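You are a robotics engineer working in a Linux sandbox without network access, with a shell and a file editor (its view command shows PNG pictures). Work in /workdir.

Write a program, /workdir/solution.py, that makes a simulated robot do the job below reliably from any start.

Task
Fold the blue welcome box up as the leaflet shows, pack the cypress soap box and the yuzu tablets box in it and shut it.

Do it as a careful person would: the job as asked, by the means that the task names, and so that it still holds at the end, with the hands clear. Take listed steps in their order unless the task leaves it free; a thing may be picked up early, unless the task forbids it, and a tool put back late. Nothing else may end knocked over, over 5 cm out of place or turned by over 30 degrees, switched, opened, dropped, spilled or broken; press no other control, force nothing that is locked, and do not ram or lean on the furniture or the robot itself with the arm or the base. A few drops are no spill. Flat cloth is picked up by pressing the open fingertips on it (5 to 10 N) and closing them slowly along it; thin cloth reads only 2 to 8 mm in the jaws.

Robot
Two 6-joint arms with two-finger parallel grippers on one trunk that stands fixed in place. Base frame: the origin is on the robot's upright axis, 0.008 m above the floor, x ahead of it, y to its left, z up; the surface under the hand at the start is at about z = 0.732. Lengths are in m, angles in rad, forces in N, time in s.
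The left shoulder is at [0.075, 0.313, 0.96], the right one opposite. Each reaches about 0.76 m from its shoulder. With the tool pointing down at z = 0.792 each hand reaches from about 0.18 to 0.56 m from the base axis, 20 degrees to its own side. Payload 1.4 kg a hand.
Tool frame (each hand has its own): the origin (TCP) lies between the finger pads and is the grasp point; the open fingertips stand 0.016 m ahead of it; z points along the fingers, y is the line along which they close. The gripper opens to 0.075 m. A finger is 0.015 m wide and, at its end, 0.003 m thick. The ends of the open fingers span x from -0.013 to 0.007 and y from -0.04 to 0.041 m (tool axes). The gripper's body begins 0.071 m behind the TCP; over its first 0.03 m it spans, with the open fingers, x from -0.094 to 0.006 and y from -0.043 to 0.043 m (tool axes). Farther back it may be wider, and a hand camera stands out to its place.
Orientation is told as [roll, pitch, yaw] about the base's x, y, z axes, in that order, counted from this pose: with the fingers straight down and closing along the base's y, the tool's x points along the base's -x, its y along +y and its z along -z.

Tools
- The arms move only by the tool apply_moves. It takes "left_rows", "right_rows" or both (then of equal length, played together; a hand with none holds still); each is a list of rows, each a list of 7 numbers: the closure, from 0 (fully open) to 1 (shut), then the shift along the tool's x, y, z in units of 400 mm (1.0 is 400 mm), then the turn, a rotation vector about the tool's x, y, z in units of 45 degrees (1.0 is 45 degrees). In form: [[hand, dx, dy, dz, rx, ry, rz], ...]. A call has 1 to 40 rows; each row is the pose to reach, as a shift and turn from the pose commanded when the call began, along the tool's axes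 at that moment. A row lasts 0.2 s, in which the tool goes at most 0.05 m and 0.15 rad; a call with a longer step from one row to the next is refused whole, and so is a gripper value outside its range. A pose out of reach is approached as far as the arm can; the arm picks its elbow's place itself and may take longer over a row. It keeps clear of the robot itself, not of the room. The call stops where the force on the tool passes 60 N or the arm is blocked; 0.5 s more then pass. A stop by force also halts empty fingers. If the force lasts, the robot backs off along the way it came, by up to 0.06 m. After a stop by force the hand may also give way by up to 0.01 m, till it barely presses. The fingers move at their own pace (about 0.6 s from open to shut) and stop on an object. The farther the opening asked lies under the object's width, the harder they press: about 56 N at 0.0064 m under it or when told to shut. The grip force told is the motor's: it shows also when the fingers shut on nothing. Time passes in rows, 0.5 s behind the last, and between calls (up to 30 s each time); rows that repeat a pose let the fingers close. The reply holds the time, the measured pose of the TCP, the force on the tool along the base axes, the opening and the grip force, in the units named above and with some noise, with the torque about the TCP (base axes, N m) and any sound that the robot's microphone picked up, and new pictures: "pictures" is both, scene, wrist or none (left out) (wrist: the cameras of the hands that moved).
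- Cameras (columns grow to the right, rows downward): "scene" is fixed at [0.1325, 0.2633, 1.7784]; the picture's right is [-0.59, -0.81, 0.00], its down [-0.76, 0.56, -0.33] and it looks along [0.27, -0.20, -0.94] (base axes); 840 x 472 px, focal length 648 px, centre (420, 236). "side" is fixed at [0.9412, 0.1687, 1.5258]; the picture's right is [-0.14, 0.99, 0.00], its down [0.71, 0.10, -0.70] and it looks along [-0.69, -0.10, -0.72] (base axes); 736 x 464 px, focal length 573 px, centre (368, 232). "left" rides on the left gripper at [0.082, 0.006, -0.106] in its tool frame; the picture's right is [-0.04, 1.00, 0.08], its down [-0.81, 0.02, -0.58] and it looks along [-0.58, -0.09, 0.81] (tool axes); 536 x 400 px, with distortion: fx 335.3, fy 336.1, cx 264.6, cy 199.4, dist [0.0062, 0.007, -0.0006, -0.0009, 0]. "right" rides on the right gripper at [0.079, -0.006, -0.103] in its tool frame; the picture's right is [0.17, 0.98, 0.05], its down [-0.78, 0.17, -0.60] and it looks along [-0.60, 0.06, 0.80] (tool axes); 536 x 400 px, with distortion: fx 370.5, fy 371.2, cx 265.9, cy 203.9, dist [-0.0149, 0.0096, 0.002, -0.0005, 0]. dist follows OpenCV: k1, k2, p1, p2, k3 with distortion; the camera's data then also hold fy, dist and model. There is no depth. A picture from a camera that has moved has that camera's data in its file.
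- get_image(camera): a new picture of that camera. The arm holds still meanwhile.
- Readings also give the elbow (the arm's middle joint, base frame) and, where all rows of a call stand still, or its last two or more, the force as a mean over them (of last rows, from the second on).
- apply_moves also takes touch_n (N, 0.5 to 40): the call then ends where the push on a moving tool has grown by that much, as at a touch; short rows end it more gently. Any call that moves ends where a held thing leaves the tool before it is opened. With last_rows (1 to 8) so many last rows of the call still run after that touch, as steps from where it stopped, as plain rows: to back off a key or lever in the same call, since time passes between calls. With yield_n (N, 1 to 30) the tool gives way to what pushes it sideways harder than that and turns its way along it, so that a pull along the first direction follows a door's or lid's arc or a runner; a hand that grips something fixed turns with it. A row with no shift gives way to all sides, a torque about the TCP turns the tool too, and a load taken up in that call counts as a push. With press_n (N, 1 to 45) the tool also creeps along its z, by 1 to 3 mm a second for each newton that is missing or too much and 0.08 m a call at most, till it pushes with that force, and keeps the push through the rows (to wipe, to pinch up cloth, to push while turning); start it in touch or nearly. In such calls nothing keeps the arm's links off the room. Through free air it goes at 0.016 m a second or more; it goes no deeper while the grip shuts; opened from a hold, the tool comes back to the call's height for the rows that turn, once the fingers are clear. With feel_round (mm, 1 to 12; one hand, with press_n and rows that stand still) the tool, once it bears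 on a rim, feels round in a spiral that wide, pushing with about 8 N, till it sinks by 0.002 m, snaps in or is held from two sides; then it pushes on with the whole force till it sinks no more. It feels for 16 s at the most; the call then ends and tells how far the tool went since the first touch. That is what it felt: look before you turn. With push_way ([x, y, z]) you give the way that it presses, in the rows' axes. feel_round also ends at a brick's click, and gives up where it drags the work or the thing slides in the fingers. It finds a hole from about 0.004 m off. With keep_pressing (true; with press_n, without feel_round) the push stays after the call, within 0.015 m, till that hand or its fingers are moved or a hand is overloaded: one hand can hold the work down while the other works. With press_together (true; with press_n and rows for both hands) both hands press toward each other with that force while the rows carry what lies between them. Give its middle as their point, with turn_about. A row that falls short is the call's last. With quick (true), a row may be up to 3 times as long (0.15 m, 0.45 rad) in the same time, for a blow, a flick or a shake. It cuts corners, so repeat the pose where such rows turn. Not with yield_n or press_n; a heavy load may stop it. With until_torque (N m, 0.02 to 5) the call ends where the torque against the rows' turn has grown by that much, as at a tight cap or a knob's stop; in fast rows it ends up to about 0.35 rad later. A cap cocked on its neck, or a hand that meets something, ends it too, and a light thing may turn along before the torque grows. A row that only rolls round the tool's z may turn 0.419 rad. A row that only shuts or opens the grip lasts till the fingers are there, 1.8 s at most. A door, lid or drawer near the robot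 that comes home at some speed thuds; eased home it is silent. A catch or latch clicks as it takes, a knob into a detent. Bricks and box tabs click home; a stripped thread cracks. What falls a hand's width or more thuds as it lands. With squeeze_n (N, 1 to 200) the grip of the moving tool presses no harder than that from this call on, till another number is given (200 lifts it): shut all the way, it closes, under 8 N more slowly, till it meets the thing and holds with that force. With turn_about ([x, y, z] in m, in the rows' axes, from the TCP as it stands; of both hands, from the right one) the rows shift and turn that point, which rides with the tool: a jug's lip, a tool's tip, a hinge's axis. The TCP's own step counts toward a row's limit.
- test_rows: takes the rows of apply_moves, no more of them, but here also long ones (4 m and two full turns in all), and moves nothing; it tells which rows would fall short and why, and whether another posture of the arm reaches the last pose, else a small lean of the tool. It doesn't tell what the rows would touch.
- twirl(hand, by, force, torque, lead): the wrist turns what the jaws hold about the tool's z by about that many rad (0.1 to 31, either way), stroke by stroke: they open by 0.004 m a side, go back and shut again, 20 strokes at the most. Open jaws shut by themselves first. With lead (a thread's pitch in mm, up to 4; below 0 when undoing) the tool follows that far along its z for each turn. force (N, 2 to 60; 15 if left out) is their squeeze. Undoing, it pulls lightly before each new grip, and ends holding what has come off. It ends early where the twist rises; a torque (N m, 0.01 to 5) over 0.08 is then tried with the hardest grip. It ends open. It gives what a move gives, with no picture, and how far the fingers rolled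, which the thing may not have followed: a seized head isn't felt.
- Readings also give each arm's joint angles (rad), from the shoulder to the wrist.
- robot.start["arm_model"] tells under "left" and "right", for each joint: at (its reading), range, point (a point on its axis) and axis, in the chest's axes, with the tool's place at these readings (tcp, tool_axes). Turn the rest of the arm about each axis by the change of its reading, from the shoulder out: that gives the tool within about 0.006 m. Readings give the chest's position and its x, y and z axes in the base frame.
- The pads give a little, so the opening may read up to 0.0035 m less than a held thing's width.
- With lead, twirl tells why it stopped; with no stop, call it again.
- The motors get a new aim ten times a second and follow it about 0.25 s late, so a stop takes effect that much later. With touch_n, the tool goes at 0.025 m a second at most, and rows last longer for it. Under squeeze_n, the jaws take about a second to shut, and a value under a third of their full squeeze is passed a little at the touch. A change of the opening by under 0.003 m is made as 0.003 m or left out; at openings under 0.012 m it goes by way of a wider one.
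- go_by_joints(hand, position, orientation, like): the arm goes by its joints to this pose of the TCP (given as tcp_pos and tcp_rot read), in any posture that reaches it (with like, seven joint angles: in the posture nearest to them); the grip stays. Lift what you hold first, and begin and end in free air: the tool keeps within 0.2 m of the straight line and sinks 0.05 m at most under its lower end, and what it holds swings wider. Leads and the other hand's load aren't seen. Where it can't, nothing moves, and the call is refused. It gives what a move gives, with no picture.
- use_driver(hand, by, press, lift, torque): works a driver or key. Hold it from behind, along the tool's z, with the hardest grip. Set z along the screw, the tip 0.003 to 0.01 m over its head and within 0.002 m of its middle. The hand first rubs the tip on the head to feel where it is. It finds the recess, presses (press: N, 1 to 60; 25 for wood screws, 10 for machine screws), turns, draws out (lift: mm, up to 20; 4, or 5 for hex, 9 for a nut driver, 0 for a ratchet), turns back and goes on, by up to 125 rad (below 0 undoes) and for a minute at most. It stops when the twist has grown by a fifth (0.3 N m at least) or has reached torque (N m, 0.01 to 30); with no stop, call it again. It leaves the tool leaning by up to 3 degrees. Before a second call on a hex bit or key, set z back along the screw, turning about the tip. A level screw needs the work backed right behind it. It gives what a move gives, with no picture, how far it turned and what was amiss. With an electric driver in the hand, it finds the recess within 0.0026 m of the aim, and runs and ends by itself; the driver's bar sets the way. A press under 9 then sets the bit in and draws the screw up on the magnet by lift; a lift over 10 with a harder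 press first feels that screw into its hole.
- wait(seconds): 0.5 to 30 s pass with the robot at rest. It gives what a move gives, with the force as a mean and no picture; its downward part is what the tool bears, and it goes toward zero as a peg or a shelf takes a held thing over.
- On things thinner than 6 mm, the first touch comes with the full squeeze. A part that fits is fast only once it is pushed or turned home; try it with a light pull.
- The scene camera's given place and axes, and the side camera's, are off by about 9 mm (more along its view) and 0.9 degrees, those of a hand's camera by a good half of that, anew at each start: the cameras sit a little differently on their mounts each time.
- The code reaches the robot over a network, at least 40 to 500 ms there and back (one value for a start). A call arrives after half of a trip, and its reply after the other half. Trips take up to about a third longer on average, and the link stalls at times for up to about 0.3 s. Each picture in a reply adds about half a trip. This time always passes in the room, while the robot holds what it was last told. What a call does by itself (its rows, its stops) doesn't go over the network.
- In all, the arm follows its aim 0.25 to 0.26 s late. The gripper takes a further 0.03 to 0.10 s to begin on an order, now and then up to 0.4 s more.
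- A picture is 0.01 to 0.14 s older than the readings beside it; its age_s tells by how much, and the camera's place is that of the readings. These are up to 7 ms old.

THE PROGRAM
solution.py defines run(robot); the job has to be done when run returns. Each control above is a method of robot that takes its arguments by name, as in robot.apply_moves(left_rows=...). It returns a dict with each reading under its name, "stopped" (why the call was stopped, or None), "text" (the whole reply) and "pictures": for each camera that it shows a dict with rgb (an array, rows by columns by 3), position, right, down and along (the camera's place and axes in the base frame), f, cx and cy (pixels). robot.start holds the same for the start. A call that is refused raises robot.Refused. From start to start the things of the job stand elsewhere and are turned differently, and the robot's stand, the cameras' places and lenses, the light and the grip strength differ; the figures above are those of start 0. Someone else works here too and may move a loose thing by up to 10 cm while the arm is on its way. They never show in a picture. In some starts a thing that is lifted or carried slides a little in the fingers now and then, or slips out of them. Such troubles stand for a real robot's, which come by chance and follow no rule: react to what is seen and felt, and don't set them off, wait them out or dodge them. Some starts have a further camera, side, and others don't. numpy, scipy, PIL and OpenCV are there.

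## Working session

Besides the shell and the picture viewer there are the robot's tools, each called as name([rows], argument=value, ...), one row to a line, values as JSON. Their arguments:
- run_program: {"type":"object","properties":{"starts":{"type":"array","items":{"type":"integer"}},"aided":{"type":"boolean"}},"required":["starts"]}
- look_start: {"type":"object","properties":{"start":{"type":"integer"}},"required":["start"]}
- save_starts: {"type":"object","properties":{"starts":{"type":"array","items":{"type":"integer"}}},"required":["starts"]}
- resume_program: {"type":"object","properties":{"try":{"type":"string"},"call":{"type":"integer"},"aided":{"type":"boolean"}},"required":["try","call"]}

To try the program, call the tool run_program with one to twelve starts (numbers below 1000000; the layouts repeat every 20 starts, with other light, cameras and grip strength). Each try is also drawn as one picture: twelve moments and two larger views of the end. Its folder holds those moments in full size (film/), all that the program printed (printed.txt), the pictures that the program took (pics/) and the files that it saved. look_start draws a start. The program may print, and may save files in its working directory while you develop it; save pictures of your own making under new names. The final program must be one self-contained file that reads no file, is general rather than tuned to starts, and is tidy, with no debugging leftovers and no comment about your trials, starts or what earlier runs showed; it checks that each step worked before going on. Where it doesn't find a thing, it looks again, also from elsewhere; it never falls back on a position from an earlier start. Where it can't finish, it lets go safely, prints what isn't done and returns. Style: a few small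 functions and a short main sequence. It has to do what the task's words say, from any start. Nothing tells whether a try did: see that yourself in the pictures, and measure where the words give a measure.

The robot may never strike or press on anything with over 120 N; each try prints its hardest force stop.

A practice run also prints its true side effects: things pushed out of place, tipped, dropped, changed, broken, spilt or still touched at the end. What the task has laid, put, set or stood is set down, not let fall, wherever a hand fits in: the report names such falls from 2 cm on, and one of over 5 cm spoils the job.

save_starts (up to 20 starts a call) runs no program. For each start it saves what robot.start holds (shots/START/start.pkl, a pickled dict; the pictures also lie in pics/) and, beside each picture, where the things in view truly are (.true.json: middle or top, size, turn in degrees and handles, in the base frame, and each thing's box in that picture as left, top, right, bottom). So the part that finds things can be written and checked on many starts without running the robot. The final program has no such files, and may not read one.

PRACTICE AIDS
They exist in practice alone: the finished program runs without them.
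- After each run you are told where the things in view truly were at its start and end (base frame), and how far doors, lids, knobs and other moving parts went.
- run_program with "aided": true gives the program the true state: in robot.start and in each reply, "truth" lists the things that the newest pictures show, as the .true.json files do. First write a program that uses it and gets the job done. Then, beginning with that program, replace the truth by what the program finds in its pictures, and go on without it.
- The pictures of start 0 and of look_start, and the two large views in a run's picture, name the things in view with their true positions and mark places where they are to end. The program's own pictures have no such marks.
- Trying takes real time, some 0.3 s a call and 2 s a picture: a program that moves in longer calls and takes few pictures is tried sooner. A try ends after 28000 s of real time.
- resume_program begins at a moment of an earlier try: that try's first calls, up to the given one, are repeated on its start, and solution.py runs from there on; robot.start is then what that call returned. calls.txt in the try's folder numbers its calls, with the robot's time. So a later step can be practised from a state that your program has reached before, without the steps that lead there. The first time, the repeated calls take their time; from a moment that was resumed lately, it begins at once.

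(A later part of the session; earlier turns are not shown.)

```bash
cd /workdir && grep -H "left the tool" runs/105_*/trace.txt | cut -c1-200; echo; grep -H TROUBLE runs/105_*/trace.txt | cut -c1-200; echo; ls runs/103_start100; sed -n '340,346p' runs/103_start100/calls.txt | cut -c1-300; for d in runs/103_*; do echo $d $(wc -l < $d/calls.txt) "$(cat $d/printed.txt | tr '\n' ';' | cut -c1-200)"; done
```

```text
runs/105_start113/trace.txt:1 782 ! lower_ridge+6 stopped in row 1 (right hand): the held thing left the tool; the commanded pose is now the measured one
runs/105_start114/trace.txt:1 500 ! grip_gently+4 stopped in row 3 (left hand): the held thing left the tool; the commanded pose is now the measured one
runs/105_start114/trace.txt:1 501 ! grip_gently+4 stopped in row 1 (left hand): the held thing left the tool; the commanded pose is now the measured one
runs/105_start114/trace.txt:1 504 ! grip_gently+4 stopped in row 3 (left hand): the held thing left the tool; the commanded pose is now the measured one
runs/105_start116/trace.txt:1 604 ! close_lid+10 stopped in row 5 (right hand): the held thing left the tool; the commanded pose is now the measured one
runs/105_start117/trace.txt:1 347 ! put_in+5 stopped in row 7 (right hand): the held thing left the tool; the commanded pose is now the measured one
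runs/105_start117/trace.txt:1 536 ! close_lid+10 stopped in row 3 (right hand): the held thing left the tool; the commanded pose is now the measured one
runs/105_start117/trace.txt:1 537 ! close_lid+10 stopped in row 4 (right hand): the held thing left the tool; the commanded pose is now the measured one
runs/105_start118/trace.txt:1 541 ! close_lid+10 stopped in row 5 (right hand): the held thing left the tool; the commanded pose is now the measured one
runs/105_start124/trace.txt:1 342 ! put_in+5 stopped in row 5 (right hand): the held thing left the tool; the commanded pose is now the measured one

runs/105_start117/trace.txt:0 348 TROUBLE a small box is not in the jaws
runs/105_start118/trace.txt:0 378 TROUBLE a small box is no longer where it was
runs/105_start124/trace.txt:0 343 TROUBLE a small box is not in the jaws

calls.txt
film
film.png
pics
printed.txt
solution.py
340 798.2 s get_image
341 798.5 s get_image
342 798.9 s get_image
343 805.1 s apply_moves
344 807.4 s apply_moves
345 809.9 s apply_moves
346 812.0 s apply_moves
runs/103_start100 613 The box is folded, packed and shut.;
runs/103_start101 622 The box is folded, packed and shut.;
runs/103_start102 587 The box is folded, packed and shut.;
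runs/103_start103 556 The box is folded, packed and shut.;
runs/103_start104 544 The box is folded, packed and shut.;
runs/103_start105 657 The box is folded, packed and shut.;
runs/103_start106 645 The box is folded, packed and shut.;
runs/103_start107 671 The box is folded, packed and shut.;
runs/103_start108 526 The box is folded, packed and shut.;
runs/103_start109 502 The box is folded, packed and shut.;
runs/103_start110 598 The box is folded, packed and shut.;
runs/103_start111 927 The box is folded, packed and shut.;
```

run_program(starts=[212,213,214,215,216,217,218,219,224,227,230,231])

```text
start 212: the program ran to its end; ended at 1452 s after 836 calls; force stops 0; side effects: none; picture: runs/106_start212/film.png
truly, at the start (base frame, m): blue welcome box middle [0.267, 0.041, 0.732], turned -118.0 degrees; cypress soap box middle [0.454, -0.223, 0.739], turned -158.0 degrees; blue welcome box inside top [0.27, 0.039, 0.733], turned -118.0 degrees; yuzu tablets box middle [0.462, 0.354, 0.738], turned 130.0 degrees; blue welcome box right back ear middle [0.283, -0.096, 0.732], turned to 0.0 degrees (shut 90.0, open 0.0); blue welcome box right lid wing middle [0.359, -0.126, 0.732], turned to 0.0 degrees (shut 90.0, open 0.0); blue welcome box back wall middle [0.338, 0.003, 0.732], turned to -0.0 degrees (shut 90.0, open 0.0); blue welcome box lid middle [0.407, -0.035, 0.732], turned to -0.0 degrees (shut 90.0, open 0.0); blue welcome box right outer wall middle [0.209, -0.067, 0.732], turned to -0.0 degrees (shut 90.0, open 0.0); blue welcome box right wall top middle [0.193, -0.096, 0.732], turned to -0.0 degrees (shut 90.0, open 0.0); blue welcome box tuck flap middle [0.473, -0.07, 0.732], turned to -0.0 degrees (shut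 90.0, open 0.0); blue welcome box right inner wall middle [0.179, -0.123, 0.732], turned to -0.0 degrees (shut 90.0, open 0.0); blue welcome box left lid wing middle [0.456, 0.056, 0.732], turned to 0.0 degrees (shut 90.0, open 0.0); blue welcome box right front ear middle [0.144, -0.021, 0.732], turned to -0.0 degrees (shut 90.0, open 0.0); blue welcome box left back ear middle [0.39, 0.102, 0.732], turned to 0.0 degrees (shut 90.0, open 0.0); blue welcome box front wall middle [0.196, 0.079, 0.732], turned to 0.0 degrees (shut 90.0, open 0.0)
truly, at the end (base frame, m): blue welcome box middle [0.387, 0.008, 0.732], turned -89.0 degrees; cypress soap box middle [0.4, 0.005, 0.742], turned -89.0 degrees; blue welcome box inside top [0.391, 0.008, 0.733], turned -89.0 degrees; yuzu tablets box middle [0.402, 0.003, 0.759], turned 92.0 degrees; blue welcome box left wall top middle [0.385, 0.098, 0.79], turned to 92.0 degrees (shut 90.0, open 0.0); blue welcome box right wall top middle [0.389, -0.082, 0.789], turned to 92.6 degrees (shut 90.0, open 0.0); blue welcome box left front ear middle [0.356, 0.097, 0.759], turned to 89.4 degrees (shut 90.0, open 0.0); blue welcome box right front ear middle [0.36, -0.083, 0.759], turned to 89.4 degrees (shut 90.0, open 0.0); blue welcome box left outer wall middle [0.385, 0.101, 0.761], turned to 89.5 degrees (shut 90.0, open 0.0); blue welcome box left inner wall middle [0.385, 0.094, 0.761], turned to 87.2 degrees (shut 90.0, open 0.0); blue welcome box left lid wing middle [0.387, 0.09, 0.766], turned to 90.9 degrees (shut 90.0, open 0.0); blue welcome box right outer wall middle [0.389, -0.086, 0.761], turned to 89.5 degrees (shut 90.0, open 0.0); blue welcome box right inner wall middle [0.389, -0.078, 0.761], turned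 to 86.7 degrees (shut 90.0, open 0.0); blue welcome box right lid wing middle [0.39, -0.073, 0.766], turned to 92.6 degrees (shut 90.0, open 0.0); blue welcome box left back ear middle [0.414, 0.099, 0.759], turned to 89.4 degrees (shut 90.0, open 0.0); blue welcome box right back ear middle [0.418, -0.082, 0.759], turned to 89.5 degrees (shut 90.0, open 0.0)
truly, parts that move: blue welcome box right back ear turns from 90 (shut) to 0 (open) degrees: 0 at the start, -23 to 153.4 on the way, 89.5 at the end; blue welcome box right lid wing turns from 90 (shut) to 0 (open) degrees: 0 at the start, 0 to 161.1 on the way, 92.6 at the end; blue welcome box back wall turns from 90 (shut) to 0 (open) degrees: -0 at the start, -0 to 146.2 on the way, 91.1 at the end; blue welcome box lid turns from 90 (shut) to 0 (open) degrees: -0 at the start, -11.3 to 91.5 on the way, 91.5 at the end; blue welcome box right outer wall turns from 90 (shut) to 0 (open) degrees: -0 at the start, -0.1 to 90.4 on the way, 89.5 at the end; blue welcome box right wall top turns from 90 (shut) to 0 (open) degrees: -0 at the start, -0.6 to 99.2 on the way, 92.6 at the end; blue welcome box tuck flap turns from 90 (shut) to 0 (open) degrees: -0 at the start, -0.3 to 116.6 on the way, 88.1 at the end; blue welcome box right inner wall turns from 90 (shut) to 0 (open) degrees: -0 at the start, -0.3 to 111 on the way, 86.7 at the end
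The box is folded, packed and shut.

start 213: the program ran to its end; ended at 1322 s after 679 calls; force stops 0; side effects: none; picture: runs/106_start213/film.png
truly, at the start (base frame, m): blue welcome box middle [0.252, -0.098, 0.747], turned -104.0 degrees; cypress soap box middle [0.363, -0.357, 0.754], turned 154.0 degrees; blue welcome box inside top [0.256, -0.099, 0.748], turned -104.0 degrees; yuzu tablets box middle [0.539, 0.209, 0.754], turned -139.0 degrees; blue welcome box right back ear middle [0.302, -0.226, 0.747], turned to 0.0 degrees (shut 90.0, open 0.0); blue welcome box right lid wing middle [0.382, -0.236, 0.747], turned to 0.0 degrees (shut 90.0, open 0.0); blue welcome box right outer wall middle [0.223, -0.217, 0.747], turned to -0.0 degrees (shut 90.0, open 0.0); blue welcome box right wall top middle [0.215, -0.248, 0.747], turned to -0.0 degrees (shut 90.0, open 0.0); blue welcome box right inner wall middle [0.207, -0.279, 0.747], turned to -0.0 degrees (shut 90.0, open 0.0); blue welcome box back wall middle [0.33, -0.117, 0.747], turned to -0.0 degrees (shut 90.0, open 0.0); blue welcome box lid middle [0.407, -0.136, 0.747], turned to -0.0 degrees (shut 90.0, open 0.0); blue welcome box right front ear middle [0.148, -0.188, 0.747], turned to -0.0 degrees (shut 90.0, open 0.0); blue welcome box tuck flap middle [0.48, -0.154, 0.747], turned to -0.0 degrees (shut 90.0, open 0.0); blue welcome box front wall middle [0.174, -0.079, 0.747], turned to 0.0 degrees (shut 90.0, open 0.0); blue welcome box left lid wing middle [0.432, -0.036, 0.747], turned to 0.0 degrees (shut 90.0, open 0.0); blue welcome box left back ear middle [0.356, -0.008, 0.747], turned to 0.0 degrees (shut 90.0, open 0.0)
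truly, at the end (base frame, m): blue welcome box middle [0.385, -0.013, 0.747], turned -88.0 degrees; cypress soap box middle [0.396, -0.011, 0.757], turned -86.0 degrees; blue welcome box inside top [0.389, -0.013, 0.748], turned -88.0 degrees; yuzu tablets box middle [0.399, -0.014, 0.774], turned 93.0 degrees; blue welcome box right wall top middle [0.388, -0.103, 0.805], turned to 93.1 degrees (shut 90.0, open 0.0); blue welcome box right front ear middle [0.358, -0.104, 0.775], turned to 89.4 degrees (shut 90.0, open 0.0); blue welcome box left wall top middle [0.383, 0.078, 0.804], turned to 93.9 degrees (shut 90.0, open 0.0); blue welcome box right outer wall middle [0.388, -0.106, 0.776], turned to 89.5 degrees (shut 90.0, open 0.0); blue welcome box left front ear middle [0.353, 0.077, 0.775], turned to 89.4 degrees (shut 90.0, open 0.0); blue welcome box right inner wall middle [0.387, -0.099, 0.776], turned to 86.2 degrees (shut 90.0, open 0.0); blue welcome box right lid wing middle [0.388, -0.094, 0.781], turned to 92.3 degrees (shut 90.0, open 0.0); blue welcome box left outer wall middle [0.383, 0.081, 0.776], turned to 89.5 degrees (shut 90.0, open 0.0); blue welcome box left inner wall middle [0.383, 0.074, 0.776], turned to 85.4 degrees (shut 90.0, open 0.0); blue welcome box left lid wing middle [0.384, 0.068, 0.781], turned to 92.9 degrees (shut 90.0, open 0.0); blue welcome box right back ear middle [0.416, -0.102, 0.774], turned to 89.5 degrees (shut 90.0, open 0.0); blue welcome box left back ear middle [0.411, 0.078, 0.774], turned to 89.5 degrees (shut 90.0, open 0.0)
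truly, parts that move: blue welcome box right back ear turns from 90 (shut) to 0 (open) degrees: 0 at the start, -20 to 146.9 on the way, 89.5 at the end; blue welcome box right lid wing turns from 90 (shut) to 0 (open) degrees: 0 at the start, 0 to 159.9 on the way, 92.3 at the end; blue welcome box right outer wall turns from 90 (shut) to 0 (open) degrees: -0 at the start, -1.7 to 90.4 on the way, 89.5 at the end; blue welcome box right wall top turns from 90 (shut) to 0 (open) degrees: -0 at the start, -0.5 to 97.8 on the way, 93.1 at the end; blue welcome box right inner wall turns from 90 (shut) to 0 (open) degrees: -0 at the start, -0 to 110.1 on the way, 86.2 at the end; blue welcome box back wall turns from 90 (shut) to 0 (open) degrees: -0 at the start, -0 to 145.1 on the way, 91.1 at the end; blue welcome box lid turns from 90 (shut) to 0 (open) degrees: -0 at the start, -8.2 to 91.5 on the way, 91.5 at the end; blue welcome box right front ear turns from 90 (shut) to 0 (open) degrees: -0 at the start, -18 to 151.3 on the way, 89.4 at the end
The box is folded, packed and shut.

start 214: the program ran to its end; ended at 1046 s after 565 calls; force stops 0; side effects: none; picture: runs/106_start214/film.png
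truly, at the start (base frame, m): blue welcome box middle [0.429, -0.057, 0.736], turned -134.0 degrees; cypress soap box middle [0.505, -0.312, 0.744], turned -115.0 degrees; blue welcome box inside top [0.432, -0.06, 0.738], turned -134.0 degrees; yuzu tablets box middle [0.601, 0.391, 0.742], turned -64.0 degrees; blue welcome box left front ear middle [0.451, 0.079, 0.736], turned to -0.0 degrees (shut 90.0, open 0.0); blue welcome box front wall middle [0.371, -0.001, 0.736], turned to 0.0 degrees (shut 90.0, open 0.0); blue welcome box left outer wall middle [0.514, 0.031, 0.736], turned to -0.0 degrees (shut 90.0, open 0.0); blue welcome box left wall top middle [0.537, 0.054, 0.736], turned to -0.0 degrees (shut 90.0, open 0.0); blue welcome box left inner wall middle [0.559, 0.076, 0.736], turned to -0.0 degrees (shut 90.0, open 0.0); blue welcome box right front ear middle [0.294, -0.082, 0.736], turned to -0.0 degrees (shut 90.0, open 0.0); blue welcome box left back ear middle [0.564, -0.032, 0.736], turned to 0.0 degrees (shut 90.0, open 0.0); blue welcome box back wall middle [0.487, -0.113, 0.736], turned to -0.0 degrees (shut 90.0, open 0.0); blue welcome box right outer wall middle [0.343, -0.145, 0.736], turned to -0.0 degrees (shut 90.0, open 0.0); blue welcome box right wall top middle [0.321, -0.168, 0.736], turned to -0.0 degrees (shut 90.0, open 0.0); blue welcome box right inner wall middle [0.299, -0.191, 0.736], turned to -0.0 degrees (shut 90.0, open 0.0); blue welcome box right back ear middle [0.407, -0.193, 0.736], turned to 0.0 degrees (shut 90.0, open 0.0)
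truly, at the end (base frame, m): blue welcome box middle [0.379, -0.006, 0.736], turned -90.0 degrees; cypress soap box middle [0.391, -0.006, 0.747], turned -89.0 degrees; blue welcome box inside top [0.383, -0.006, 0.738], turned -90.0 degrees; yuzu tablets box middle [0.385, -0.01, 0.763], turned -90.0 degrees; blue welcome box right wall top middle [0.379, -0.097, 0.794], turned to 92.2 degrees (shut 90.0, open 0.0); blue welcome box left wall top middle [0.379, 0.084, 0.794], turned to 92.5 degrees (shut 90.0, open 0.0); blue welcome box right front ear middle [0.35, -0.097, 0.764], turned to 89.4 degrees (shut 90.0, open 0.0); blue welcome box left front ear middle [0.349, 0.084, 0.764], turned to 89.4 degrees (shut 90.0, open 0.0); blue welcome box right outer wall middle [0.379, -0.1, 0.766], turned to 89.5 degrees (shut 90.0, open 0.0); blue welcome box right inner wall middle [0.379, -0.093, 0.766], turned to 87.1 degrees (shut 90.0, open 0.0); blue welcome box right lid wing middle [0.38, -0.088, 0.771], turned to 92.0 degrees (shut 90.0, open 0.0); blue welcome box left outer wall middle [0.379, 0.087, 0.766], turned to 89.5 degrees (shut 90.0, open 0.0); blue welcome box left inner wall middle [0.379, 0.08, 0.766], turned to 86.8 degrees (shut 90.0, open 0.0); blue welcome box left lid wing middle [0.38, 0.075, 0.771], turned to 91.6 degrees (shut 90.0, open 0.0); blue welcome box right back ear middle [0.408, -0.096, 0.764], turned to 89.5 degrees (shut 90.0, open 0.0); blue welcome box left back ear middle [0.407, 0.084, 0.764], turned to 89.4 degrees (shut 90.0, open 0.0)
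truly, parts that move: blue welcome box left front ear turns from 90 (shut) to 0 (open) degrees: -0 at the start, -16.3 to 150.9 on the way, 89.4 at the end; blue welcome box front wall turns from 90 (shut) to 0 (open) degrees: 0 at the start, 0 to 143.8 on the way, 89.3 at the end; blue welcome box left outer wall turns from 90 (shut) to 0 (open) degrees: -0 at the start, -0 to 90.4 on the way, 89.5 at the end; blue welcome box left wall top turns from 90 (shut) to 0 (open) degrees: -0 at the start, -0.1 to 99.4 on the way, 92.5 at the end; blue welcome box left inner wall turns from 90 (shut) to 0 (open) degrees: -0 at the start, -0 to 110.6 on the way, 86.8 at the end; blue welcome box right front ear turns from 90 (shut) to 0 (open) degrees: -0 at the start, -16.3 to 149.9 on the way, 89.4 at the end; blue welcome box left back ear turns from 90 (shut) to 0 (open) degrees: 0 at the start, -21.7 to 144.5 on the way, 89.4 at the end; blue welcome box back wall turns from 90 (shut) to 0 (open) degrees: -0 at the start, -0 to 145.8 on the way, 91.1 at the end
The box is folded, packed and shut.

start 215: the program ran to its end; ended at 1185 s after 651 calls; force stops 0; side effects: none; picture: runs/106_start215/film.png
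truly, at the start (base frame, m): blue welcome box middle [0.337, 0.101, 0.732], turned -66.0 degrees; cypress soap box middle [0.565, -0.192, 0.74], turned 124.0 degrees; blue welcome box inside top [0.34, 0.103, 0.733], turned -66.0 degrees; yuzu tablets box middle [0.494, 0.434, 0.738], turned 10.0 degrees; blue pyjama top middle [0.518, 0.754, 0.764], its own corners (two of the hem, then the upper outer ends) [[0.564, 0.663, 0.734], [0.553, 0.754, 0.732], [0.579, 0.832, 0.734], [0.429, 0.706, 0.731]], the middle of its top edge [0.464, 0.841, 0.741], 23% lying open; blue welcome box left inner wall middle [0.261, 0.271, 0.732], turned to -0.0 degrees (shut 90.0, open 0.0); blue welcome box left wall top middle [0.274, 0.242, 0.732], turned to -0.0 degrees (shut 90.0, open 0.0); blue welcome box left back ear middle [0.363, 0.236, 0.732], turned to 0.0 degrees (shut 90.0, open 0.0); blue welcome box right inner wall middle [0.413, -0.069, 0.732], turned to -0.0 degrees (shut 90.0, open 0.0); blue welcome box left lid wing middle [0.441, 0.26, 0.732], turned to 0.0 degrees (shut 90.0, open 0.0); blue welcome box left outer wall middle [0.287, 0.213, 0.732], turned to -0.0 degrees (shut 90.0, open 0.0)
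truly, at the end (base frame, m): blue welcome box middle [0.372, -0.005, 0.732], turned -89.0 degrees; cypress soap box middle [0.385, -0.006, 0.743], turned -88.0 degrees; blue welcome box inside top [0.376, -0.005, 0.733], turned -89.0 degrees; yuzu tablets box middle [0.385, -0.009, 0.76], turned -89.0 degrees; blue welcome box left wall top middle [0.371, 0.086, 0.79], turned to 94.0 degrees (shut 90.0, open 0.0); blue welcome box right wall top middle [0.373, -0.095, 0.79], turned to 92.3 degrees (shut 90.0, open 0.0); blue welcome box left front ear middle [0.341, 0.085, 0.76], turned to 89.4 degrees (shut 90.0, open 0.0); blue welcome box right front ear middle [0.343, -0.095, 0.76], turned to 89.4 degrees (shut 90.0, open 0.0); blue welcome box left outer wall middle [0.371, 0.089, 0.761], turned to 89.5 degrees (shut 90.0, open 0.0); blue welcome box right outer wall middle [0.373, -0.098, 0.761], turned to 89.5 degrees (shut 90.0, open 0.0); blue welcome box left inner wall middle [0.371, 0.082, 0.761], turned to 85.3 degrees (shut 90.0, open 0.0); blue welcome box left lid wing middle [0.372, 0.077, 0.767], turned to 91.8 degrees (shut 90.0, open 0.0); blue welcome box right lid wing middle [0.374, -0.086, 0.767], turned to 90.7 degrees (shut 90.0, open 0.0); blue welcome box right inner wall middle [0.373, -0.091, 0.761], turned to 87.0 degrees (shut 90.0, open 0.0); blue welcome box left back ear middle [0.399, 0.086, 0.759], turned to 89.5 degrees (shut 90.0, open 0.0); blue welcome box right back ear middle [0.401, -0.094, 0.759], turned to 89.5 degrees (shut 90.0, open 0.0)
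truly, parts that move: blue welcome box left inner wall turns from 90 (shut) to 0 (open) degrees: -0 at the start, -0 to 110.1 on the way, 85.3 at the end; blue welcome box left wall top turns from 90 (shut) to 0 (open) degrees: -0 at the start, -0 to 99.5 on the way, 94 at the end; blue welcome box left back ear turns from 90 (shut) to 0 (open) degrees: 0 at the start, -22 to 148.3 on the way, 89.5 at the end; blue welcome box right inner wall turns from 90 (shut) to 0 (open) degrees: -0 at the start, -0 to 110.2 on the way, 87 at the end; blue welcome box left lid wing turns from 90 (shut) to 0 (open) degrees: 0 at the start, 0 to 159.7 on the way, 91.8 at the end; blue welcome box left outer wall turns from 90 (shut) to 0 (open) degrees: -0 at the start, -0 to 90.5 on the way, 89.5 at the end; blue welcome box left front ear turns from 90 (shut) to 0 (open) degrees: -0 at the start, -22.7 to 150.4 on the way, 89.4 at the end; blue welcome box back wall turns from 90 (shut) to 0 (open) degrees: -0 at the start, -0 to 146.1 on the way, 91.2 at the end
The box is folded, packed and shut.

start 216: the program ran to its end; ended at 1312 s after 623 calls; force stops 0; side effects: none; picture: runs/106_start216/film.png
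truly, at the start (base frame, m): blue welcome box middle [0.377, -0.097, 0.743], turned -82.0 degrees; cypress soap box middle [0.551, -0.262, 0.751], turned -16.0 degrees; blue welcome box inside top [0.381, -0.097, 0.745], turned -82.0 degrees; yuzu tablets box middle [0.511, 0.309, 0.75], turned 84.0 degrees; blue welcome box left inner wall middle [0.352, 0.087, 0.743], turned to -0.0 degrees (shut 90.0, open 0.0); blue welcome box left wall top middle [0.356, 0.056, 0.743], turned to -0.0 degrees (shut 90.0, open 0.0); blue welcome box left outer wall middle [0.36, 0.024, 0.743], turned to -0.0 degrees (shut 90.0, open 0.0); blue welcome box left front ear middle [0.284, 0.003, 0.743], turned to -0.0 degrees (shut 90.0, open 0.0); blue welcome box left back ear middle [0.44, 0.025, 0.743], turned to 0.0 degrees (shut 90.0, open 0.0); blue welcome box front wall middle [0.298, -0.108, 0.743], turned to 0.0 degrees (shut 90.0, open 0.0); blue welcome box left lid wing middle [0.521, 0.027, 0.743], turned to 0.0 degrees (shut 90.0, open 0.0); blue welcome box back wall middle [0.457, -0.086, 0.743], turned to -0.0 degrees (shut 90.0, open 0.0); blue welcome box lid middle [0.535, -0.075, 0.743], turned to -0.0 degrees (shut 90.0, open 0.0); blue welcome box right inner wall middle [0.403, -0.282, 0.743], turned to -0.0 degrees (shut 90.0, open 0.0); blue welcome box right front ear middle [0.315, -0.22, 0.743], turned to -0.0 degrees (shut 90.0, open 0.0); blue welcome box right outer wall middle [0.394, -0.219, 0.743], turned to -0.0 degrees (shut 90.0, open 0.0)
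truly, at the end (base frame, m): blue welcome box middle [0.381, -0.004, 0.743], turned -88.0 degrees; cypress soap box middle [0.394, -0.002, 0.754], turned 93.0 degrees; blue welcome box inside top [0.385, -0.004, 0.745], turned -88.0 degrees; yuzu tablets box middle [0.396, -0.009, 0.771], turned -87.0 degrees; blue welcome box right wall top middle [0.385, -0.094, 0.801], turned to 94.7 degrees (shut 90.0, open 0.0); blue welcome box right front ear middle [0.355, -0.095, 0.771], turned to 89.4 degrees (shut 90.0, open 0.0); blue welcome box left wall top middle [0.378, 0.086, 0.801], turned to 92.4 degrees (shut 90.0, open 0.0); blue welcome box right outer wall middle [0.385, -0.098, 0.773], turned to 89.5 degrees (shut 90.0, open 0.0); blue welcome box right inner wall middle [0.385, -0.091, 0.773], turned to 84.6 degrees (shut 90.0, open 0.0); blue welcome box right lid wing middle [0.385, -0.085, 0.778], turned to 93.8 degrees (shut 90.0, open 0.0); blue welcome box left front ear middle [0.349, 0.085, 0.771], turned to 89.4 degrees (shut 90.0, open 0.0); blue welcome box left outer wall middle [0.378, 0.089, 0.773], turned to 89.5 degrees (shut 90.0, open 0.0); blue welcome box left inner wall middle [0.378, 0.082, 0.773], turned to 86.9 degrees (shut 90.0, open 0.0); blue welcome box right back ear middle [0.413, -0.093, 0.77], turned to 89.5 degrees (shut 90.0, open 0.0); blue welcome box left lid wing middle [0.379, 0.077, 0.778], turned to 92.7 degrees (shut 90.0, open 0.0); blue welcome box left back ear middle [0.406, 0.087, 0.77], turned to 89.4 degrees (shut 90.0, open 0.0)
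truly, parts that move: blue welcome box left inner wall turns from 90 (shut) to 0 (open) degrees: -0 at the start, -0 to 110.2 on the way, 86.9 at the end; blue welcome box left wall top turns from 90 (shut) to 0 (open) degrees: -0 at the start, -0 to 99.5 on the way, 92.4 at the end; blue welcome box left outer wall turns from 90 (shut) to 0 (open) degrees: -0 at the start, -0 to 90.4 on the way, 89.5 at the end; blue welcome box left front ear turns from 90 (shut) to 0 (open) degrees: -0 at the start, -23.7 to 150.2 on the way, 89.4 at the end; blue welcome box left back ear turns from 90 (shut) to 0 (open) degrees: 0 at the start, -24.6 to 147.1 on the way, 89.4 at the end; blue welcome box front wall turns from 90 (shut) to 0 (open) degrees: 0 at the start, 0 to 146.7 on the way, 89.3 at the end; blue welcome box left lid wing turns from 90 (shut) to 0 (open) degrees: 0 at the start, -0.4 to 160.8 on the way, 92.7 at the end; blue welcome box back wall turns from 90 (shut) to 0 (open) degrees: -0 at the start, -0 to 146.8 on the way, 91.1 at the end
The box is folded, packed and shut.

start 217: the program ran to its end; ended at 980 s after 525 calls; force stops 0; side effects: none; picture: runs/106_start217/film.png
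truly, at the start (base frame, m): blue welcome box middle [0.319, -0.067, 0.743], turned -100.0 degrees; cypress soap box middle [0.576, -0.334, 0.75], turned 0.0 degrees; blue welcome box inside top [0.323, -0.067, 0.744], turned -100.0 degrees; yuzu tablets box middle [0.492, 0.277, 0.75], turned 167.0 degrees; blue pyjama top middle [0.515, 0.599, 0.775], its own corners (two of the hem, then the upper outer ends) [[0.557, 0.507, 0.744], [0.55, 0.599, 0.742], [0.579, 0.675, 0.745], [0.424, 0.555, 0.742]], the middle of its top edge [0.464, 0.689, 0.752], 23% lying open; blue welcome box right inner wall middle [0.285, -0.25, 0.743], turned to -0.0 degrees (shut 90.0, open 0.0); blue welcome box right wall top middle [0.291, -0.219, 0.743], turned to -0.0 degrees (shut 90.0, open 0.0); blue welcome box right outer wall middle [0.297, -0.187, 0.743], turned to -0.0 degrees (shut 90.0, open 0.0); blue welcome box right front ear middle [0.221, -0.163, 0.743], turned to -0.0 degrees (shut 90.0, open 0.0); blue welcome box right back ear middle [0.376, -0.192, 0.743], turned to 0.0 degrees (shut 90.0, open 0.0); blue welcome box left inner wall middle [0.353, 0.116, 0.743], turned to -0.0 degrees (shut 90.0, open 0.0); blue welcome box right lid wing middle [0.457, -0.197, 0.743], turned to 0.0 degrees (shut 90.0, open 0.0)
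truly, at the end (base frame, m): blue welcome box middle [0.385, -0.002, 0.743], turned -88.0 degrees; cypress soap box middle [0.396, -0.001, 0.753], turned 93.0 degrees; blue welcome box inside top [0.389, -0.002, 0.744], turned -88.0 degrees; yuzu tablets box middle [0.396, -0.005, 0.771], turned 92.0 degrees; blue welcome box right wall top middle [0.389, -0.093, 0.8], turned to 92.6 degrees (shut 90.0, open 0.0); blue welcome box left wall top middle [0.382, 0.088, 0.8], turned to 93.0 degrees (shut 90.0, open 0.0); blue welcome box right front ear middle [0.36, -0.094, 0.77], turned to 89.4 degrees (shut 90.0, open 0.0); blue welcome box left front ear middle [0.352, 0.086, 0.77], turned to 89.4 degrees (shut 90.0, open 0.0); blue welcome box right outer wall middle [0.389, -0.096, 0.772], turned to 89.5 degrees (shut 90.0, open 0.0); blue welcome box right lid wing middle [0.39, -0.084, 0.777], turned to 91.1 degrees (shut 90.0, open 0.0); blue welcome box right inner wall middle [0.389, -0.089, 0.772], turned to 86.7 degrees (shut 90.0, open 0.0); blue welcome box left outer wall middle [0.382, 0.091, 0.772], turned to 89.5 degrees (shut 90.0, open 0.0); blue welcome box left inner wall middle [0.382, 0.084, 0.772], turned to 86.3 degrees (shut 90.0, open 0.0); blue welcome box left lid wing middle [0.383, 0.079, 0.777], turned to 92.0 degrees (shut 90.0, open 0.0); blue welcome box right back ear middle [0.417, -0.091, 0.77], turned to 89.5 degrees (shut 90.0, open 0.0); blue welcome box left back ear middle [0.41, 0.089, 0.77], turned to 89.4 degrees (shut 90.0, open 0.0)
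truly, parts that move: blue welcome box right inner wall turns from 90 (shut) to 0 (open) degrees: -0 at the start, -0 to 110.9 on the way, 86.7 at the end; blue welcome box right wall top turns from 90 (shut) to 0 (open) degrees: -0 at the start, -0.5 to 98.6 on the way, 92.6 at the end; blue welcome box right outer wall turns from 90 (shut) to 0 (open) degrees: -0 at the start, -0 to 90.4 on the way, 89.5 at the end; blue welcome box right front ear turns from 90 (shut) to 0 (open) degrees: -0 at the start, -20.8 to 151.2 on the way, 89.4 at the end; blue welcome box right back ear turns from 90 (shut) to 0 (open) degrees: 0 at the start, -16.2 to 149.4 on the way, 89.5 at the end; blue welcome box left inner wall turns from 90 (shut) to 0 (open) degrees: -0 at the start, -0 to 108.4 on the way, 86.3 at the end; blue welcome box right lid wing turns from 90 (shut) to 0 (open) degrees: 0 at the start, 0 to 158.9 on the way, 91.1 at the end; blue welcome box left wall top turns from 90 (shut) to 0 (open) degrees: -0 at the start, -0 to 99.6 on the way, 93 at the end
The box is folded, packed and shut.

start 218: the program ran to its end; ended at 1259 s after 647 calls; force stops 0; side effects: none; picture: runs/106_start218/film.png
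truly, at the start (base frame, m): blue welcome box middle [0.359, -0.02, 0.742], turned -105.0 degrees; cypress soap box middle [0.588, -0.226, 0.75], turned 120.0 degrees; blue welcome box inside top [0.363, -0.021, 0.744], turned -105.0 degrees; yuzu tablets box middle [0.354, 0.377, 0.749], turned 50.0 degrees; blue welcome box left front ear middle [0.312, 0.109, 0.742], turned to -0.0 degrees (shut 90.0, open 0.0); blue welcome box left outer wall middle [0.391, 0.099, 0.742], turned to -0.0 degrees (shut 90.0, open 0.0); blue welcome box left wall top middle [0.4, 0.13, 0.742], turned to -0.0 degrees (shut 90.0, open 0.0); blue welcome box left inner wall middle [0.408, 0.16, 0.742], turned to -0.0 degrees (shut 90.0, open 0.0); blue welcome box front wall middle [0.282, 0.001, 0.742], turned to 0.0 degrees (shut 90.0, open 0.0); blue welcome box left back ear middle [0.465, 0.068, 0.742], turned to 0.0 degrees (shut 90.0, open 0.0); blue welcome box back wall middle [0.437, -0.04, 0.742], turned to -0.0 degrees (shut 90.0, open 0.0); blue welcome box right front ear middle [0.254, -0.108, 0.742], turned to -0.0 degrees (shut 90.0, open 0.0); blue welcome box left lid wing middle [0.54, 0.039, 0.742], turned to 0.0 degrees (shut 90.0, open 0.0); blue welcome box right outer wall middle [0.328, -0.138, 0.742], turned to -0.0 degrees (shut 90.0, open 0.0); blue welcome box lid middle [0.513, -0.061, 0.742], turned to -0.0 degrees (shut 90.0, open 0.0); blue welcome box right inner wall middle [0.311, -0.2, 0.742], turned to -0.0 degrees (shut 90.0, open 0.0)
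truly, at the end (base frame, m): blue welcome box middle [0.376, 0.006, 0.742], turned -92.0 degrees; cypress soap box middle [0.391, 0.043, 0.753], turned -90.0 degrees; blue welcome box inside top [0.38, 0.005, 0.744], turned -92.0 degrees; yuzu tablets box middle [0.384, 0.006, 0.77], turned 89.0 degrees; blue welcome box right wall top middle [0.373, -0.085, 0.8], turned to 92.6 degrees (shut 90.0, open 0.0); blue welcome box left wall top middle [0.378, 0.096, 0.8], turned to 92.3 degrees (shut 90.0, open 0.0); blue welcome box right outer wall middle [0.373, -0.088, 0.772], turned to 89.5 degrees (shut 90.0, open 0.0); blue welcome box left front ear middle [0.349, 0.096, 0.77], turned to 89.4 degrees (shut 90.0, open 0.0); blue welcome box right inner wall middle [0.373, -0.081, 0.772], turned to 86.7 degrees (shut 90.0, open 0.0); blue welcome box right lid wing middle [0.374, -0.076, 0.777], turned to 92.2 degrees (shut 90.0, open 0.0); blue welcome box left outer wall middle [0.378, 0.099, 0.772], turned to 89.5 degrees (shut 90.0, open 0.0); blue welcome box left inner wall middle [0.378, 0.092, 0.772], turned to 87.0 degrees (shut 90.0, open 0.0); blue welcome box left lid wing middle [0.379, 0.087, 0.777], turned to 91.5 degrees (shut 90.0, open 0.0); blue welcome box right back ear middle [0.401, -0.085, 0.769], turned to 89.5 degrees (shut 90.0, open 0.0); blue welcome box left back ear middle [0.407, 0.095, 0.769], turned to 89.4 degrees (shut 90.0, open 0.0); blue welcome box lid middle [0.376, 0.006, 0.798], turned to 91.4 degrees (shut 90.0, open 0.0)
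truly, parts that move: blue welcome box left front ear turns from 90 (shut) to 0 (open) degrees: -0 at the start, -22.7 to 151.9 on the way, 89.4 at the end; blue welcome box left outer wall turns from 90 (shut) to 0 (open) degrees: -0 at the start, -0 to 90.4 on the way, 89.5 at the end; blue welcome box left wall top turns from 90 (shut) to 0 (open) degrees: -0 at the start, -0 to 99.7 on the way, 92.3 at the end; blue welcome box left inner wall turns from 90 (shut) to 0 (open) degrees: -0 at the start, -0 to 109.6 on the way, 87 at the end; blue welcome box front wall turns from 90 (shut) to 0 (open) degrees: 0 at the start, 0 to 146.4 on the way, 89.2 at the end; blue welcome box left back ear turns from 90 (shut) to 0 (open) degrees: 0 at the start, -25.2 to 142.6 on the way, 89.4 at the end; blue welcome box back wall turns from 90 (shut) to 0 (open) degrees: -0 at the start, -0 to 147 on the way, 91.2 at the end; blue welcome box right front ear turns from 90 (shut) to 0 (open) degrees: -0 at the start, -22.7 to 152.8 on the way, 89.4 at the end
The box is folded, packed and shut.

start 219: the program ran to its end; ended at 1306 s after 579 calls; force stops 0; side effects: none; picture: runs/106_start219/film.png
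truly, at the start (base frame, m): blue welcome box middle [0.393, -0.129, 0.746], turned -89.0 degrees; cypress soap box middle [0.512, -0.379, 0.754], turned 177.0 degrees; blue welcome box inside top [0.397, -0.129, 0.747], turned -89.0 degrees; yuzu tablets box middle [0.454, 0.212, 0.752], turned 118.0 degrees; blue pyjama top middle [0.562, 0.562, 0.778], its own corners (two of the hem, then the upper outer ends) [[0.6, 0.467, 0.748], [0.597, 0.559, 0.746], [0.629, 0.635, 0.748], [0.469, 0.521, 0.746]], the middle of its top edge [0.516, 0.654, 0.755], 23% lying open; blue welcome box right inner wall middle [0.397, -0.315, 0.746], turned to -0.0 degrees (shut 90.0, open 0.0); blue welcome box right front ear middle [0.316, -0.243, 0.746], turned to -0.0 degrees (shut 90.0, open 0.0); blue welcome box right wall top middle [0.396, -0.284, 0.746], turned to -0.0 degrees (shut 90.0, open 0.0); blue welcome box right outer wall middle [0.396, -0.252, 0.746], turned to -0.0 degrees (shut 90.0, open 0.0); blue welcome box left inner wall middle [0.39, 0.057, 0.746], turned to -0.0 degrees (shut 90.0, open 0.0); blue welcome box left wall top middle [0.39, 0.026, 0.746], turned to -0.0 degrees (shut 90.0, open 0.0); blue welcome box right back ear middle [0.475, -0.24, 0.746], turned to 0.0 degrees (shut 90.0, open 0.0)
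truly, at the end (base frame, m): blue welcome box middle [0.374, -0.003, 0.746], turned -89.0 degrees; cypress soap box middle [0.384, -0.004, 0.757], turned -89.0 degrees; blue welcome box inside top [0.378, -0.003, 0.747], turned -89.0 degrees; blue welcome box left wall top middle [0.373, 0.088, 0.804], turned to 94.1 degrees (shut 90.0, open 0.0); blue welcome box right wall top middle [0.375, -0.093, 0.804], turned to 94.4 degrees (shut 90.0, open 0.0); blue welcome box right front ear middle [0.345, -0.093, 0.774], turned to 89.4 degrees (shut 90.0, open 0.0); blue welcome box left front ear middle [0.344, 0.087, 0.774], turned to 89.4 degrees (shut 90.0, open 0.0); blue welcome box left outer wall middle [0.373, 0.091, 0.775], turned to 89.5 degrees (shut 90.0, open 0.0); blue welcome box right outer wall middle [0.375, -0.096, 0.775], turned to 89.5 degrees (shut 90.0, open 0.0); blue welcome box left inner wall middle [0.373, 0.084, 0.775], turned to 85.1 degrees (shut 90.0, open 0.0); blue welcome box left lid wing middle [0.374, 0.079, 0.781], turned to 91.2 degrees (shut 90.0, open 0.0); blue welcome box right lid wing middle [0.376, -0.084, 0.781], turned to 90.7 degrees (shut 90.0, open 0.0); blue welcome box right inner wall middle [0.375, -0.089, 0.775], turned to 84.9 degrees (shut 90.0, open 0.0); blue welcome box left back ear middle [0.401, 0.088, 0.773], turned to 89.5 degrees (shut 90.0, open 0.0); blue welcome box right back ear middle [0.403, -0.092, 0.773], turned to 89.5 degrees (shut 90.0, open 0.0); blue welcome box front wall middle [0.322, -0.003, 0.775], turned to 89.3 degrees (shut 90.0, open 0.0)
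truly, parts that move: blue welcome box right inner wall turns from 90 (shut) to 0 (open) degrees: -0 at the start, -0 to 111 on the way, 84.9 at the end; blue welcome box right front ear turns from 90 (shut) to 0 (open) degrees: -0 at the start, -6.4 to 161.5 on the way, 89.4 at the end; blue welcome box right wall top turns from 90 (shut) to 0 (open) degrees: -0 at the start, -0.5 to 98.3 on the way, 94.4 at the end; blue welcome box right outer wall turns from 90 (shut) to 0 (open) degrees: -0 at the start, -0 to 90.5 on the way, 89.5 at the end; blue welcome box left inner wall turns from 90 (shut) to 0 (open) degrees: -0 at the start, -0 to 111.8 on the way, 85.1 at the end; blue welcome box left wall top turns from 90 (shut) to 0 (open) degrees: -0 at the start, -0 to 99.6 on the way, 94.1 at the end; blue welcome box right back ear turns from 90 (shut) to 0 (open) degrees: 0 at the start, -17.3 to 145.3 on the way, 89.5 at the end; blue welcome box left back ear turns from 90 (shut) to 0 (open) degrees: 0 at the start, -9.2 to 148.7 on the way, 89.5 at the end
The box is folded, packed and shut.

start 224: the program ran to its end; ended at 1112 s after 526 calls; force stops 0; side effects: none; picture: runs/106_start224/film.png
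truly, at the start (base frame, m): blue welcome box middle [0.308, -0.063, 0.748], turned -111.0 degrees; cypress soap box middle [0.447, -0.425, 0.757], turned -121.0 degrees; blue welcome box inside top [0.312, -0.065, 0.75], turned -111.0 degrees; yuzu tablets box middle [0.563, 0.277, 0.754], turned -95.0 degrees; blue welcome box right back ear middle [0.342, -0.196, 0.748], turned to 0.0 degrees (shut 90.0, open 0.0); blue welcome box right lid wing middle [0.421, -0.216, 0.748], turned to 0.0 degrees (shut 90.0, open 0.0); blue welcome box right outer wall middle [0.265, -0.178, 0.748], turned to -0.0 degrees (shut 90.0, open 0.0); blue welcome box right wall top middle [0.253, -0.208, 0.748], turned to -0.0 degrees (shut 90.0, open 0.0); blue welcome box back wall middle [0.383, -0.092, 0.748], turned to -0.0 degrees (shut 90.0, open 0.0); blue welcome box right inner wall middle [0.242, -0.238, 0.748], turned to -0.0 degrees (shut 90.0, open 0.0); blue welcome box lid middle [0.457, -0.119, 0.748], turned to -0.0 degrees (shut 90.0, open 0.0); blue welcome box tuck flap middle [0.528, -0.146, 0.748], turned to -0.0 degrees (shut 90.0, open 0.0); blue welcome box right front ear middle [0.194, -0.141, 0.748], turned to -0.0 degrees (shut 90.0, open 0.0); blue welcome box front wall middle [0.233, -0.035, 0.748], turned to 0.0 degrees (shut 90.0, open 0.0); blue welcome box left lid wing middle [0.494, -0.023, 0.748], turned to 0.0 degrees (shut 90.0, open 0.0); blue welcome box left back ear middle [0.421, 0.014, 0.748], turned to 0.0 degrees (shut 90.0, open 0.0)
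truly, at the end (base frame, m): blue welcome box middle [0.393, 0.003, 0.748], turned -90.0 degrees; cypress soap box middle [0.405, 0.005, 0.76], turned -89.0 degrees; blue welcome box inside top [0.397, 0.003, 0.75], turned -90.0 degrees; yuzu tablets box middle [0.403, 0.003, 0.777], turned 90.0 degrees; blue welcome box left wall top middle [0.393, 0.093, 0.806], turned to 92.5 degrees (shut 90.0, open 0.0); blue welcome box right wall top middle [0.393, -0.087, 0.806], turned to 92.1 degrees (shut 90.0, open 0.0); blue welcome box left front ear middle [0.363, 0.093, 0.776], turned to 89.4 degrees (shut 90.0, open 0.0); blue welcome box right front ear middle [0.364, -0.087, 0.776], turned to 89.4 degrees (shut 90.0, open 0.0); blue welcome box left outer wall middle [0.393, 0.097, 0.778], turned to 89.5 degrees (shut 90.0, open 0.0); blue welcome box left lid wing middle [0.394, 0.085, 0.783], turned to 91.3 degrees (shut 90.0, open 0.0); blue welcome box left inner wall middle [0.393, 0.09, 0.778], turned to 86.8 degrees (shut 90.0, open 0.0); blue welcome box right outer wall middle [0.393, -0.09, 0.778], turned to 89.5 degrees (shut 90.0, open 0.0); blue welcome box right inner wall middle [0.393, -0.083, 0.778], turned to 87.2 degrees (shut 90.0, open 0.0); blue welcome box right lid wing middle [0.394, -0.078, 0.783], turned to 91.6 degrees (shut 90.0, open 0.0); blue welcome box left back ear middle [0.421, 0.093, 0.776], turned to 89.5 degrees (shut 90.0, open 0.0); blue welcome box right back ear middle [0.422, -0.087, 0.776], turned to 89.5 degrees (shut 90.0, open 0.0)
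truly, parts that move: blue welcome box right back ear turns from 90 (shut) to 0 (open) degrees: 0 at the start, -19.6 to 149.1 on the way, 89.5 at the end; blue welcome box right lid wing turns from 90 (shut) to 0 (open) degrees: 0 at the start, 0 to 159.3 on the way, 91.6 at the end; blue welcome box right outer wall turns from 90 (shut) to 0 (open) degrees: -0 at the start, -0.8 to 90.4 on the way, 89.5 at the end; blue welcome box right wall top turns from 90 (shut) to 0 (open) degrees: -0 at the start, -0.6 to 98.5 on the way, 92.1 at the end; blue welcome box back wall turns from 90 (shut) to 0 (open) degrees: -0 at the start, -0 to 145 on the way, 91.2 at the end; blue welcome box right inner wall turns from 90 (shut) to 0 (open) degrees: -0 at the start, -0 to 110.6 on the way, 87.2 at the end; blue welcome box lid turns from 90 (shut) to 0 (open) degrees: -0 at the start, -7 to 91.4 on the way, 91.4 at the end; blue welcome box tuck flap turns from 90 (shut) to 0 (open) degrees: -0 at the start, -0.1 to 123.2 on the way, 88.2 at the end
The box is folded, packed and shut.

start 227: the program ran to its end; ended at 1366 s after 693 calls; force stops 0; side effects: none; picture: runs/106_start227/film.png
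truly, at the start (base frame, m): blue welcome box middle [0.351, -0.049, 0.735], turned -125.0 degrees; cypress soap box middle [0.482, -0.322, 0.743], turned -16.0 degrees; blue welcome box inside top [0.354, -0.051, 0.736], turned -125.0 degrees; yuzu tablets box middle [0.415, 0.289, 0.741], turned -123.0 degrees; blue welcome box right lid wing middle [0.423, -0.225, 0.735], turned to 0.0 degrees (shut 90.0, open 0.0); blue welcome box right back ear middle [0.351, -0.186, 0.735], turned to 0.0 degrees (shut 90.0, open 0.0); blue welcome box right wall top middle [0.262, -0.176, 0.735], turned to -0.0 degrees (shut 90.0, open 0.0); blue welcome box right outer wall middle [0.28, -0.149, 0.735], turned to -0.0 degrees (shut 90.0, open 0.0); blue welcome box right inner wall middle [0.244, -0.201, 0.735], turned to -0.0 degrees (shut 90.0, open 0.0); blue welcome box lid middle [0.481, -0.14, 0.735], turned to -0.0 degrees (shut 90.0, open 0.0); blue welcome box back wall middle [0.417, -0.095, 0.735], turned to -0.0 degrees (shut 90.0, open 0.0); blue welcome box front wall middle [0.285, -0.003, 0.735], turned to 0.0 degrees (shut 90.0, open 0.0); blue welcome box left front ear middle [0.35, 0.089, 0.735], turned to -0.0 degrees (shut 90.0, open 0.0); blue welcome box tuck flap middle [0.543, -0.183, 0.735], turned to -0.0 degrees (shut 90.0, open 0.0); blue welcome box right front ear middle [0.221, -0.095, 0.735], turned to -0.0 degrees (shut 90.0, open 0.0); blue welcome box left outer wall middle [0.421, 0.052, 0.735], turned to -0.0 degrees (shut 90.0, open 0.0)
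truly, at the end (base frame, m): blue welcome box middle [0.372, 0.003, 0.735], turned -88.0 degrees; cypress soap box middle [0.383, 0.002, 0.746], turned 92.0 degrees; blue welcome box inside top [0.376, 0.003, 0.736], turned -88.0 degrees; yuzu tablets box middle [0.384, 0.001, 0.763], turned 93.0 degrees; blue welcome box right wall top middle [0.375, -0.087, 0.792], turned to 92.3 degrees (shut 90.0, open 0.0); blue welcome box left wall top middle [0.369, 0.093, 0.792], turned to 93.7 degrees (shut 90.0, open 0.0); blue welcome box right front ear middle [0.345, -0.088, 0.762], turned to 89.4 degrees (shut 90.0, open 0.0); blue welcome box left front ear middle [0.339, 0.092, 0.762], turned to 89.4 degrees (shut 90.0, open 0.0); blue welcome box right outer wall middle [0.375, -0.09, 0.764], turned to 89.5 degrees (shut 90.0, open 0.0); blue welcome box left outer wall middle [0.369, 0.097, 0.764], turned to 89.5 degrees (shut 90.0, open 0.0); blue welcome box right lid wing middle [0.375, -0.078, 0.769], turned to 90.8 degrees (shut 90.0, open 0.0); blue welcome box right inner wall middle [0.374, -0.083, 0.764], turned to 87.0 degrees (shut 90.0, open 0.0); blue welcome box left inner wall middle [0.369, 0.09, 0.764], turned to 85.6 degrees (shut 90.0, open 0.0); blue welcome box left lid wing middle [0.37, 0.085, 0.769], turned to 91.8 degrees (shut 90.0, open 0.0); blue welcome box right back ear middle [0.403, -0.086, 0.762], turned to 89.5 degrees (shut 90.0, open 0.0); blue welcome box left back ear middle [0.397, 0.094, 0.762], turned to 89.5 degrees (shut 90.0, open 0.0)
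truly, parts that move: blue welcome box right lid wing turns from 90 (shut) to 0 (open) degrees: 0 at the start, 0 to 157.9 on the way, 90.8 at the end; blue welcome box right back ear turns from 90 (shut) to 0 (open) degrees: 0 at the start, -16.5 to 148.9 on the way, 89.5 at the end; blue welcome box right wall top turns from 90 (shut) to 0 (open) degrees: -0 at the start, -0.5 to 97.7 on the way, 92.3 at the end; blue welcome box right outer wall turns from 90 (shut) to 0 (open) degrees: -0 at the start, -0.9 to 90.4 on the way, 89.5 at the end; blue welcome box right inner wall turns from 90 (shut) to 0 (open) degrees: -0 at the start, -0 to 110.7 on the way, 87 at the end; blue welcome box lid turns from 90 (shut) to 0 (open) degrees: -0 at the start, -8.3 to 91.4 on the way, 91.3 at the end; blue welcome box back wall turns from 90 (shut) to 0 (open) degrees: -0 at the start, -0 to 144 on the way, 91.2 at the end; blue welcome box front wall turns from 90 (shut) to 0 (open) degrees: 0 at the start, 0 to 148.7 on the way, 89.2 at the end
The box is folded, packed and shut.

start 230: the program ran to its end; ended at 1227 s after 669 calls; force stops 0; side effects: none; picture: runs/106_start230/film.png
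truly, at the start (base frame, m): blue welcome box middle [0.394, 0.13, 0.739], turned -95.0 degrees; cypress soap box middle [0.581, -0.092, 0.746], turned 88.0 degrees; blue welcome box inside top [0.398, 0.13, 0.74], turned -95.0 degrees; yuzu tablets box middle [0.56, 0.368, 0.745], turned 99.0 degrees; blue welcome box left inner wall middle [0.411, 0.316, 0.739], turned to -0.0 degrees (shut 90.0, open 0.0); blue welcome box left front ear middle [0.326, 0.249, 0.739], turned to -0.0 degrees (shut 90.0, open 0.0); blue welcome box left wall top middle [0.408, 0.284, 0.739], turned to -0.0 degrees (shut 90.0, open 0.0); blue welcome box left outer wall middle [0.405, 0.252, 0.739], turned to -0.0 degrees (shut 90.0, open 0.0); blue welcome box left back ear middle [0.483, 0.235, 0.739], turned to 0.0 degrees (shut 90.0, open 0.0); blue welcome box front wall middle [0.314, 0.137, 0.739], turned to 0.0 degrees (shut 90.0, open 0.0); blue welcome box back wall middle [0.475, 0.123, 0.739], turned to -0.0 degrees (shut 90.0, open 0.0); blue welcome box left lid wing middle [0.563, 0.218, 0.739], turned to 0.0 degrees (shut 90.0, open 0.0); blue welcome box lid middle [0.553, 0.115, 0.739], turned to -0.0 degrees (shut 90.0, open 0.0); blue welcome box right front ear middle [0.305, 0.025, 0.739], turned to -0.0 degrees (shut 90.0, open 0.0); blue welcome box right outer wall middle [0.383, 0.008, 0.739], turned to -0.0 degrees (shut 90.0, open 0.0); blue welcome box right inner wall middle [0.377, -0.055, 0.739], turned to -0.0 degrees (shut 90.0, open 0.0)
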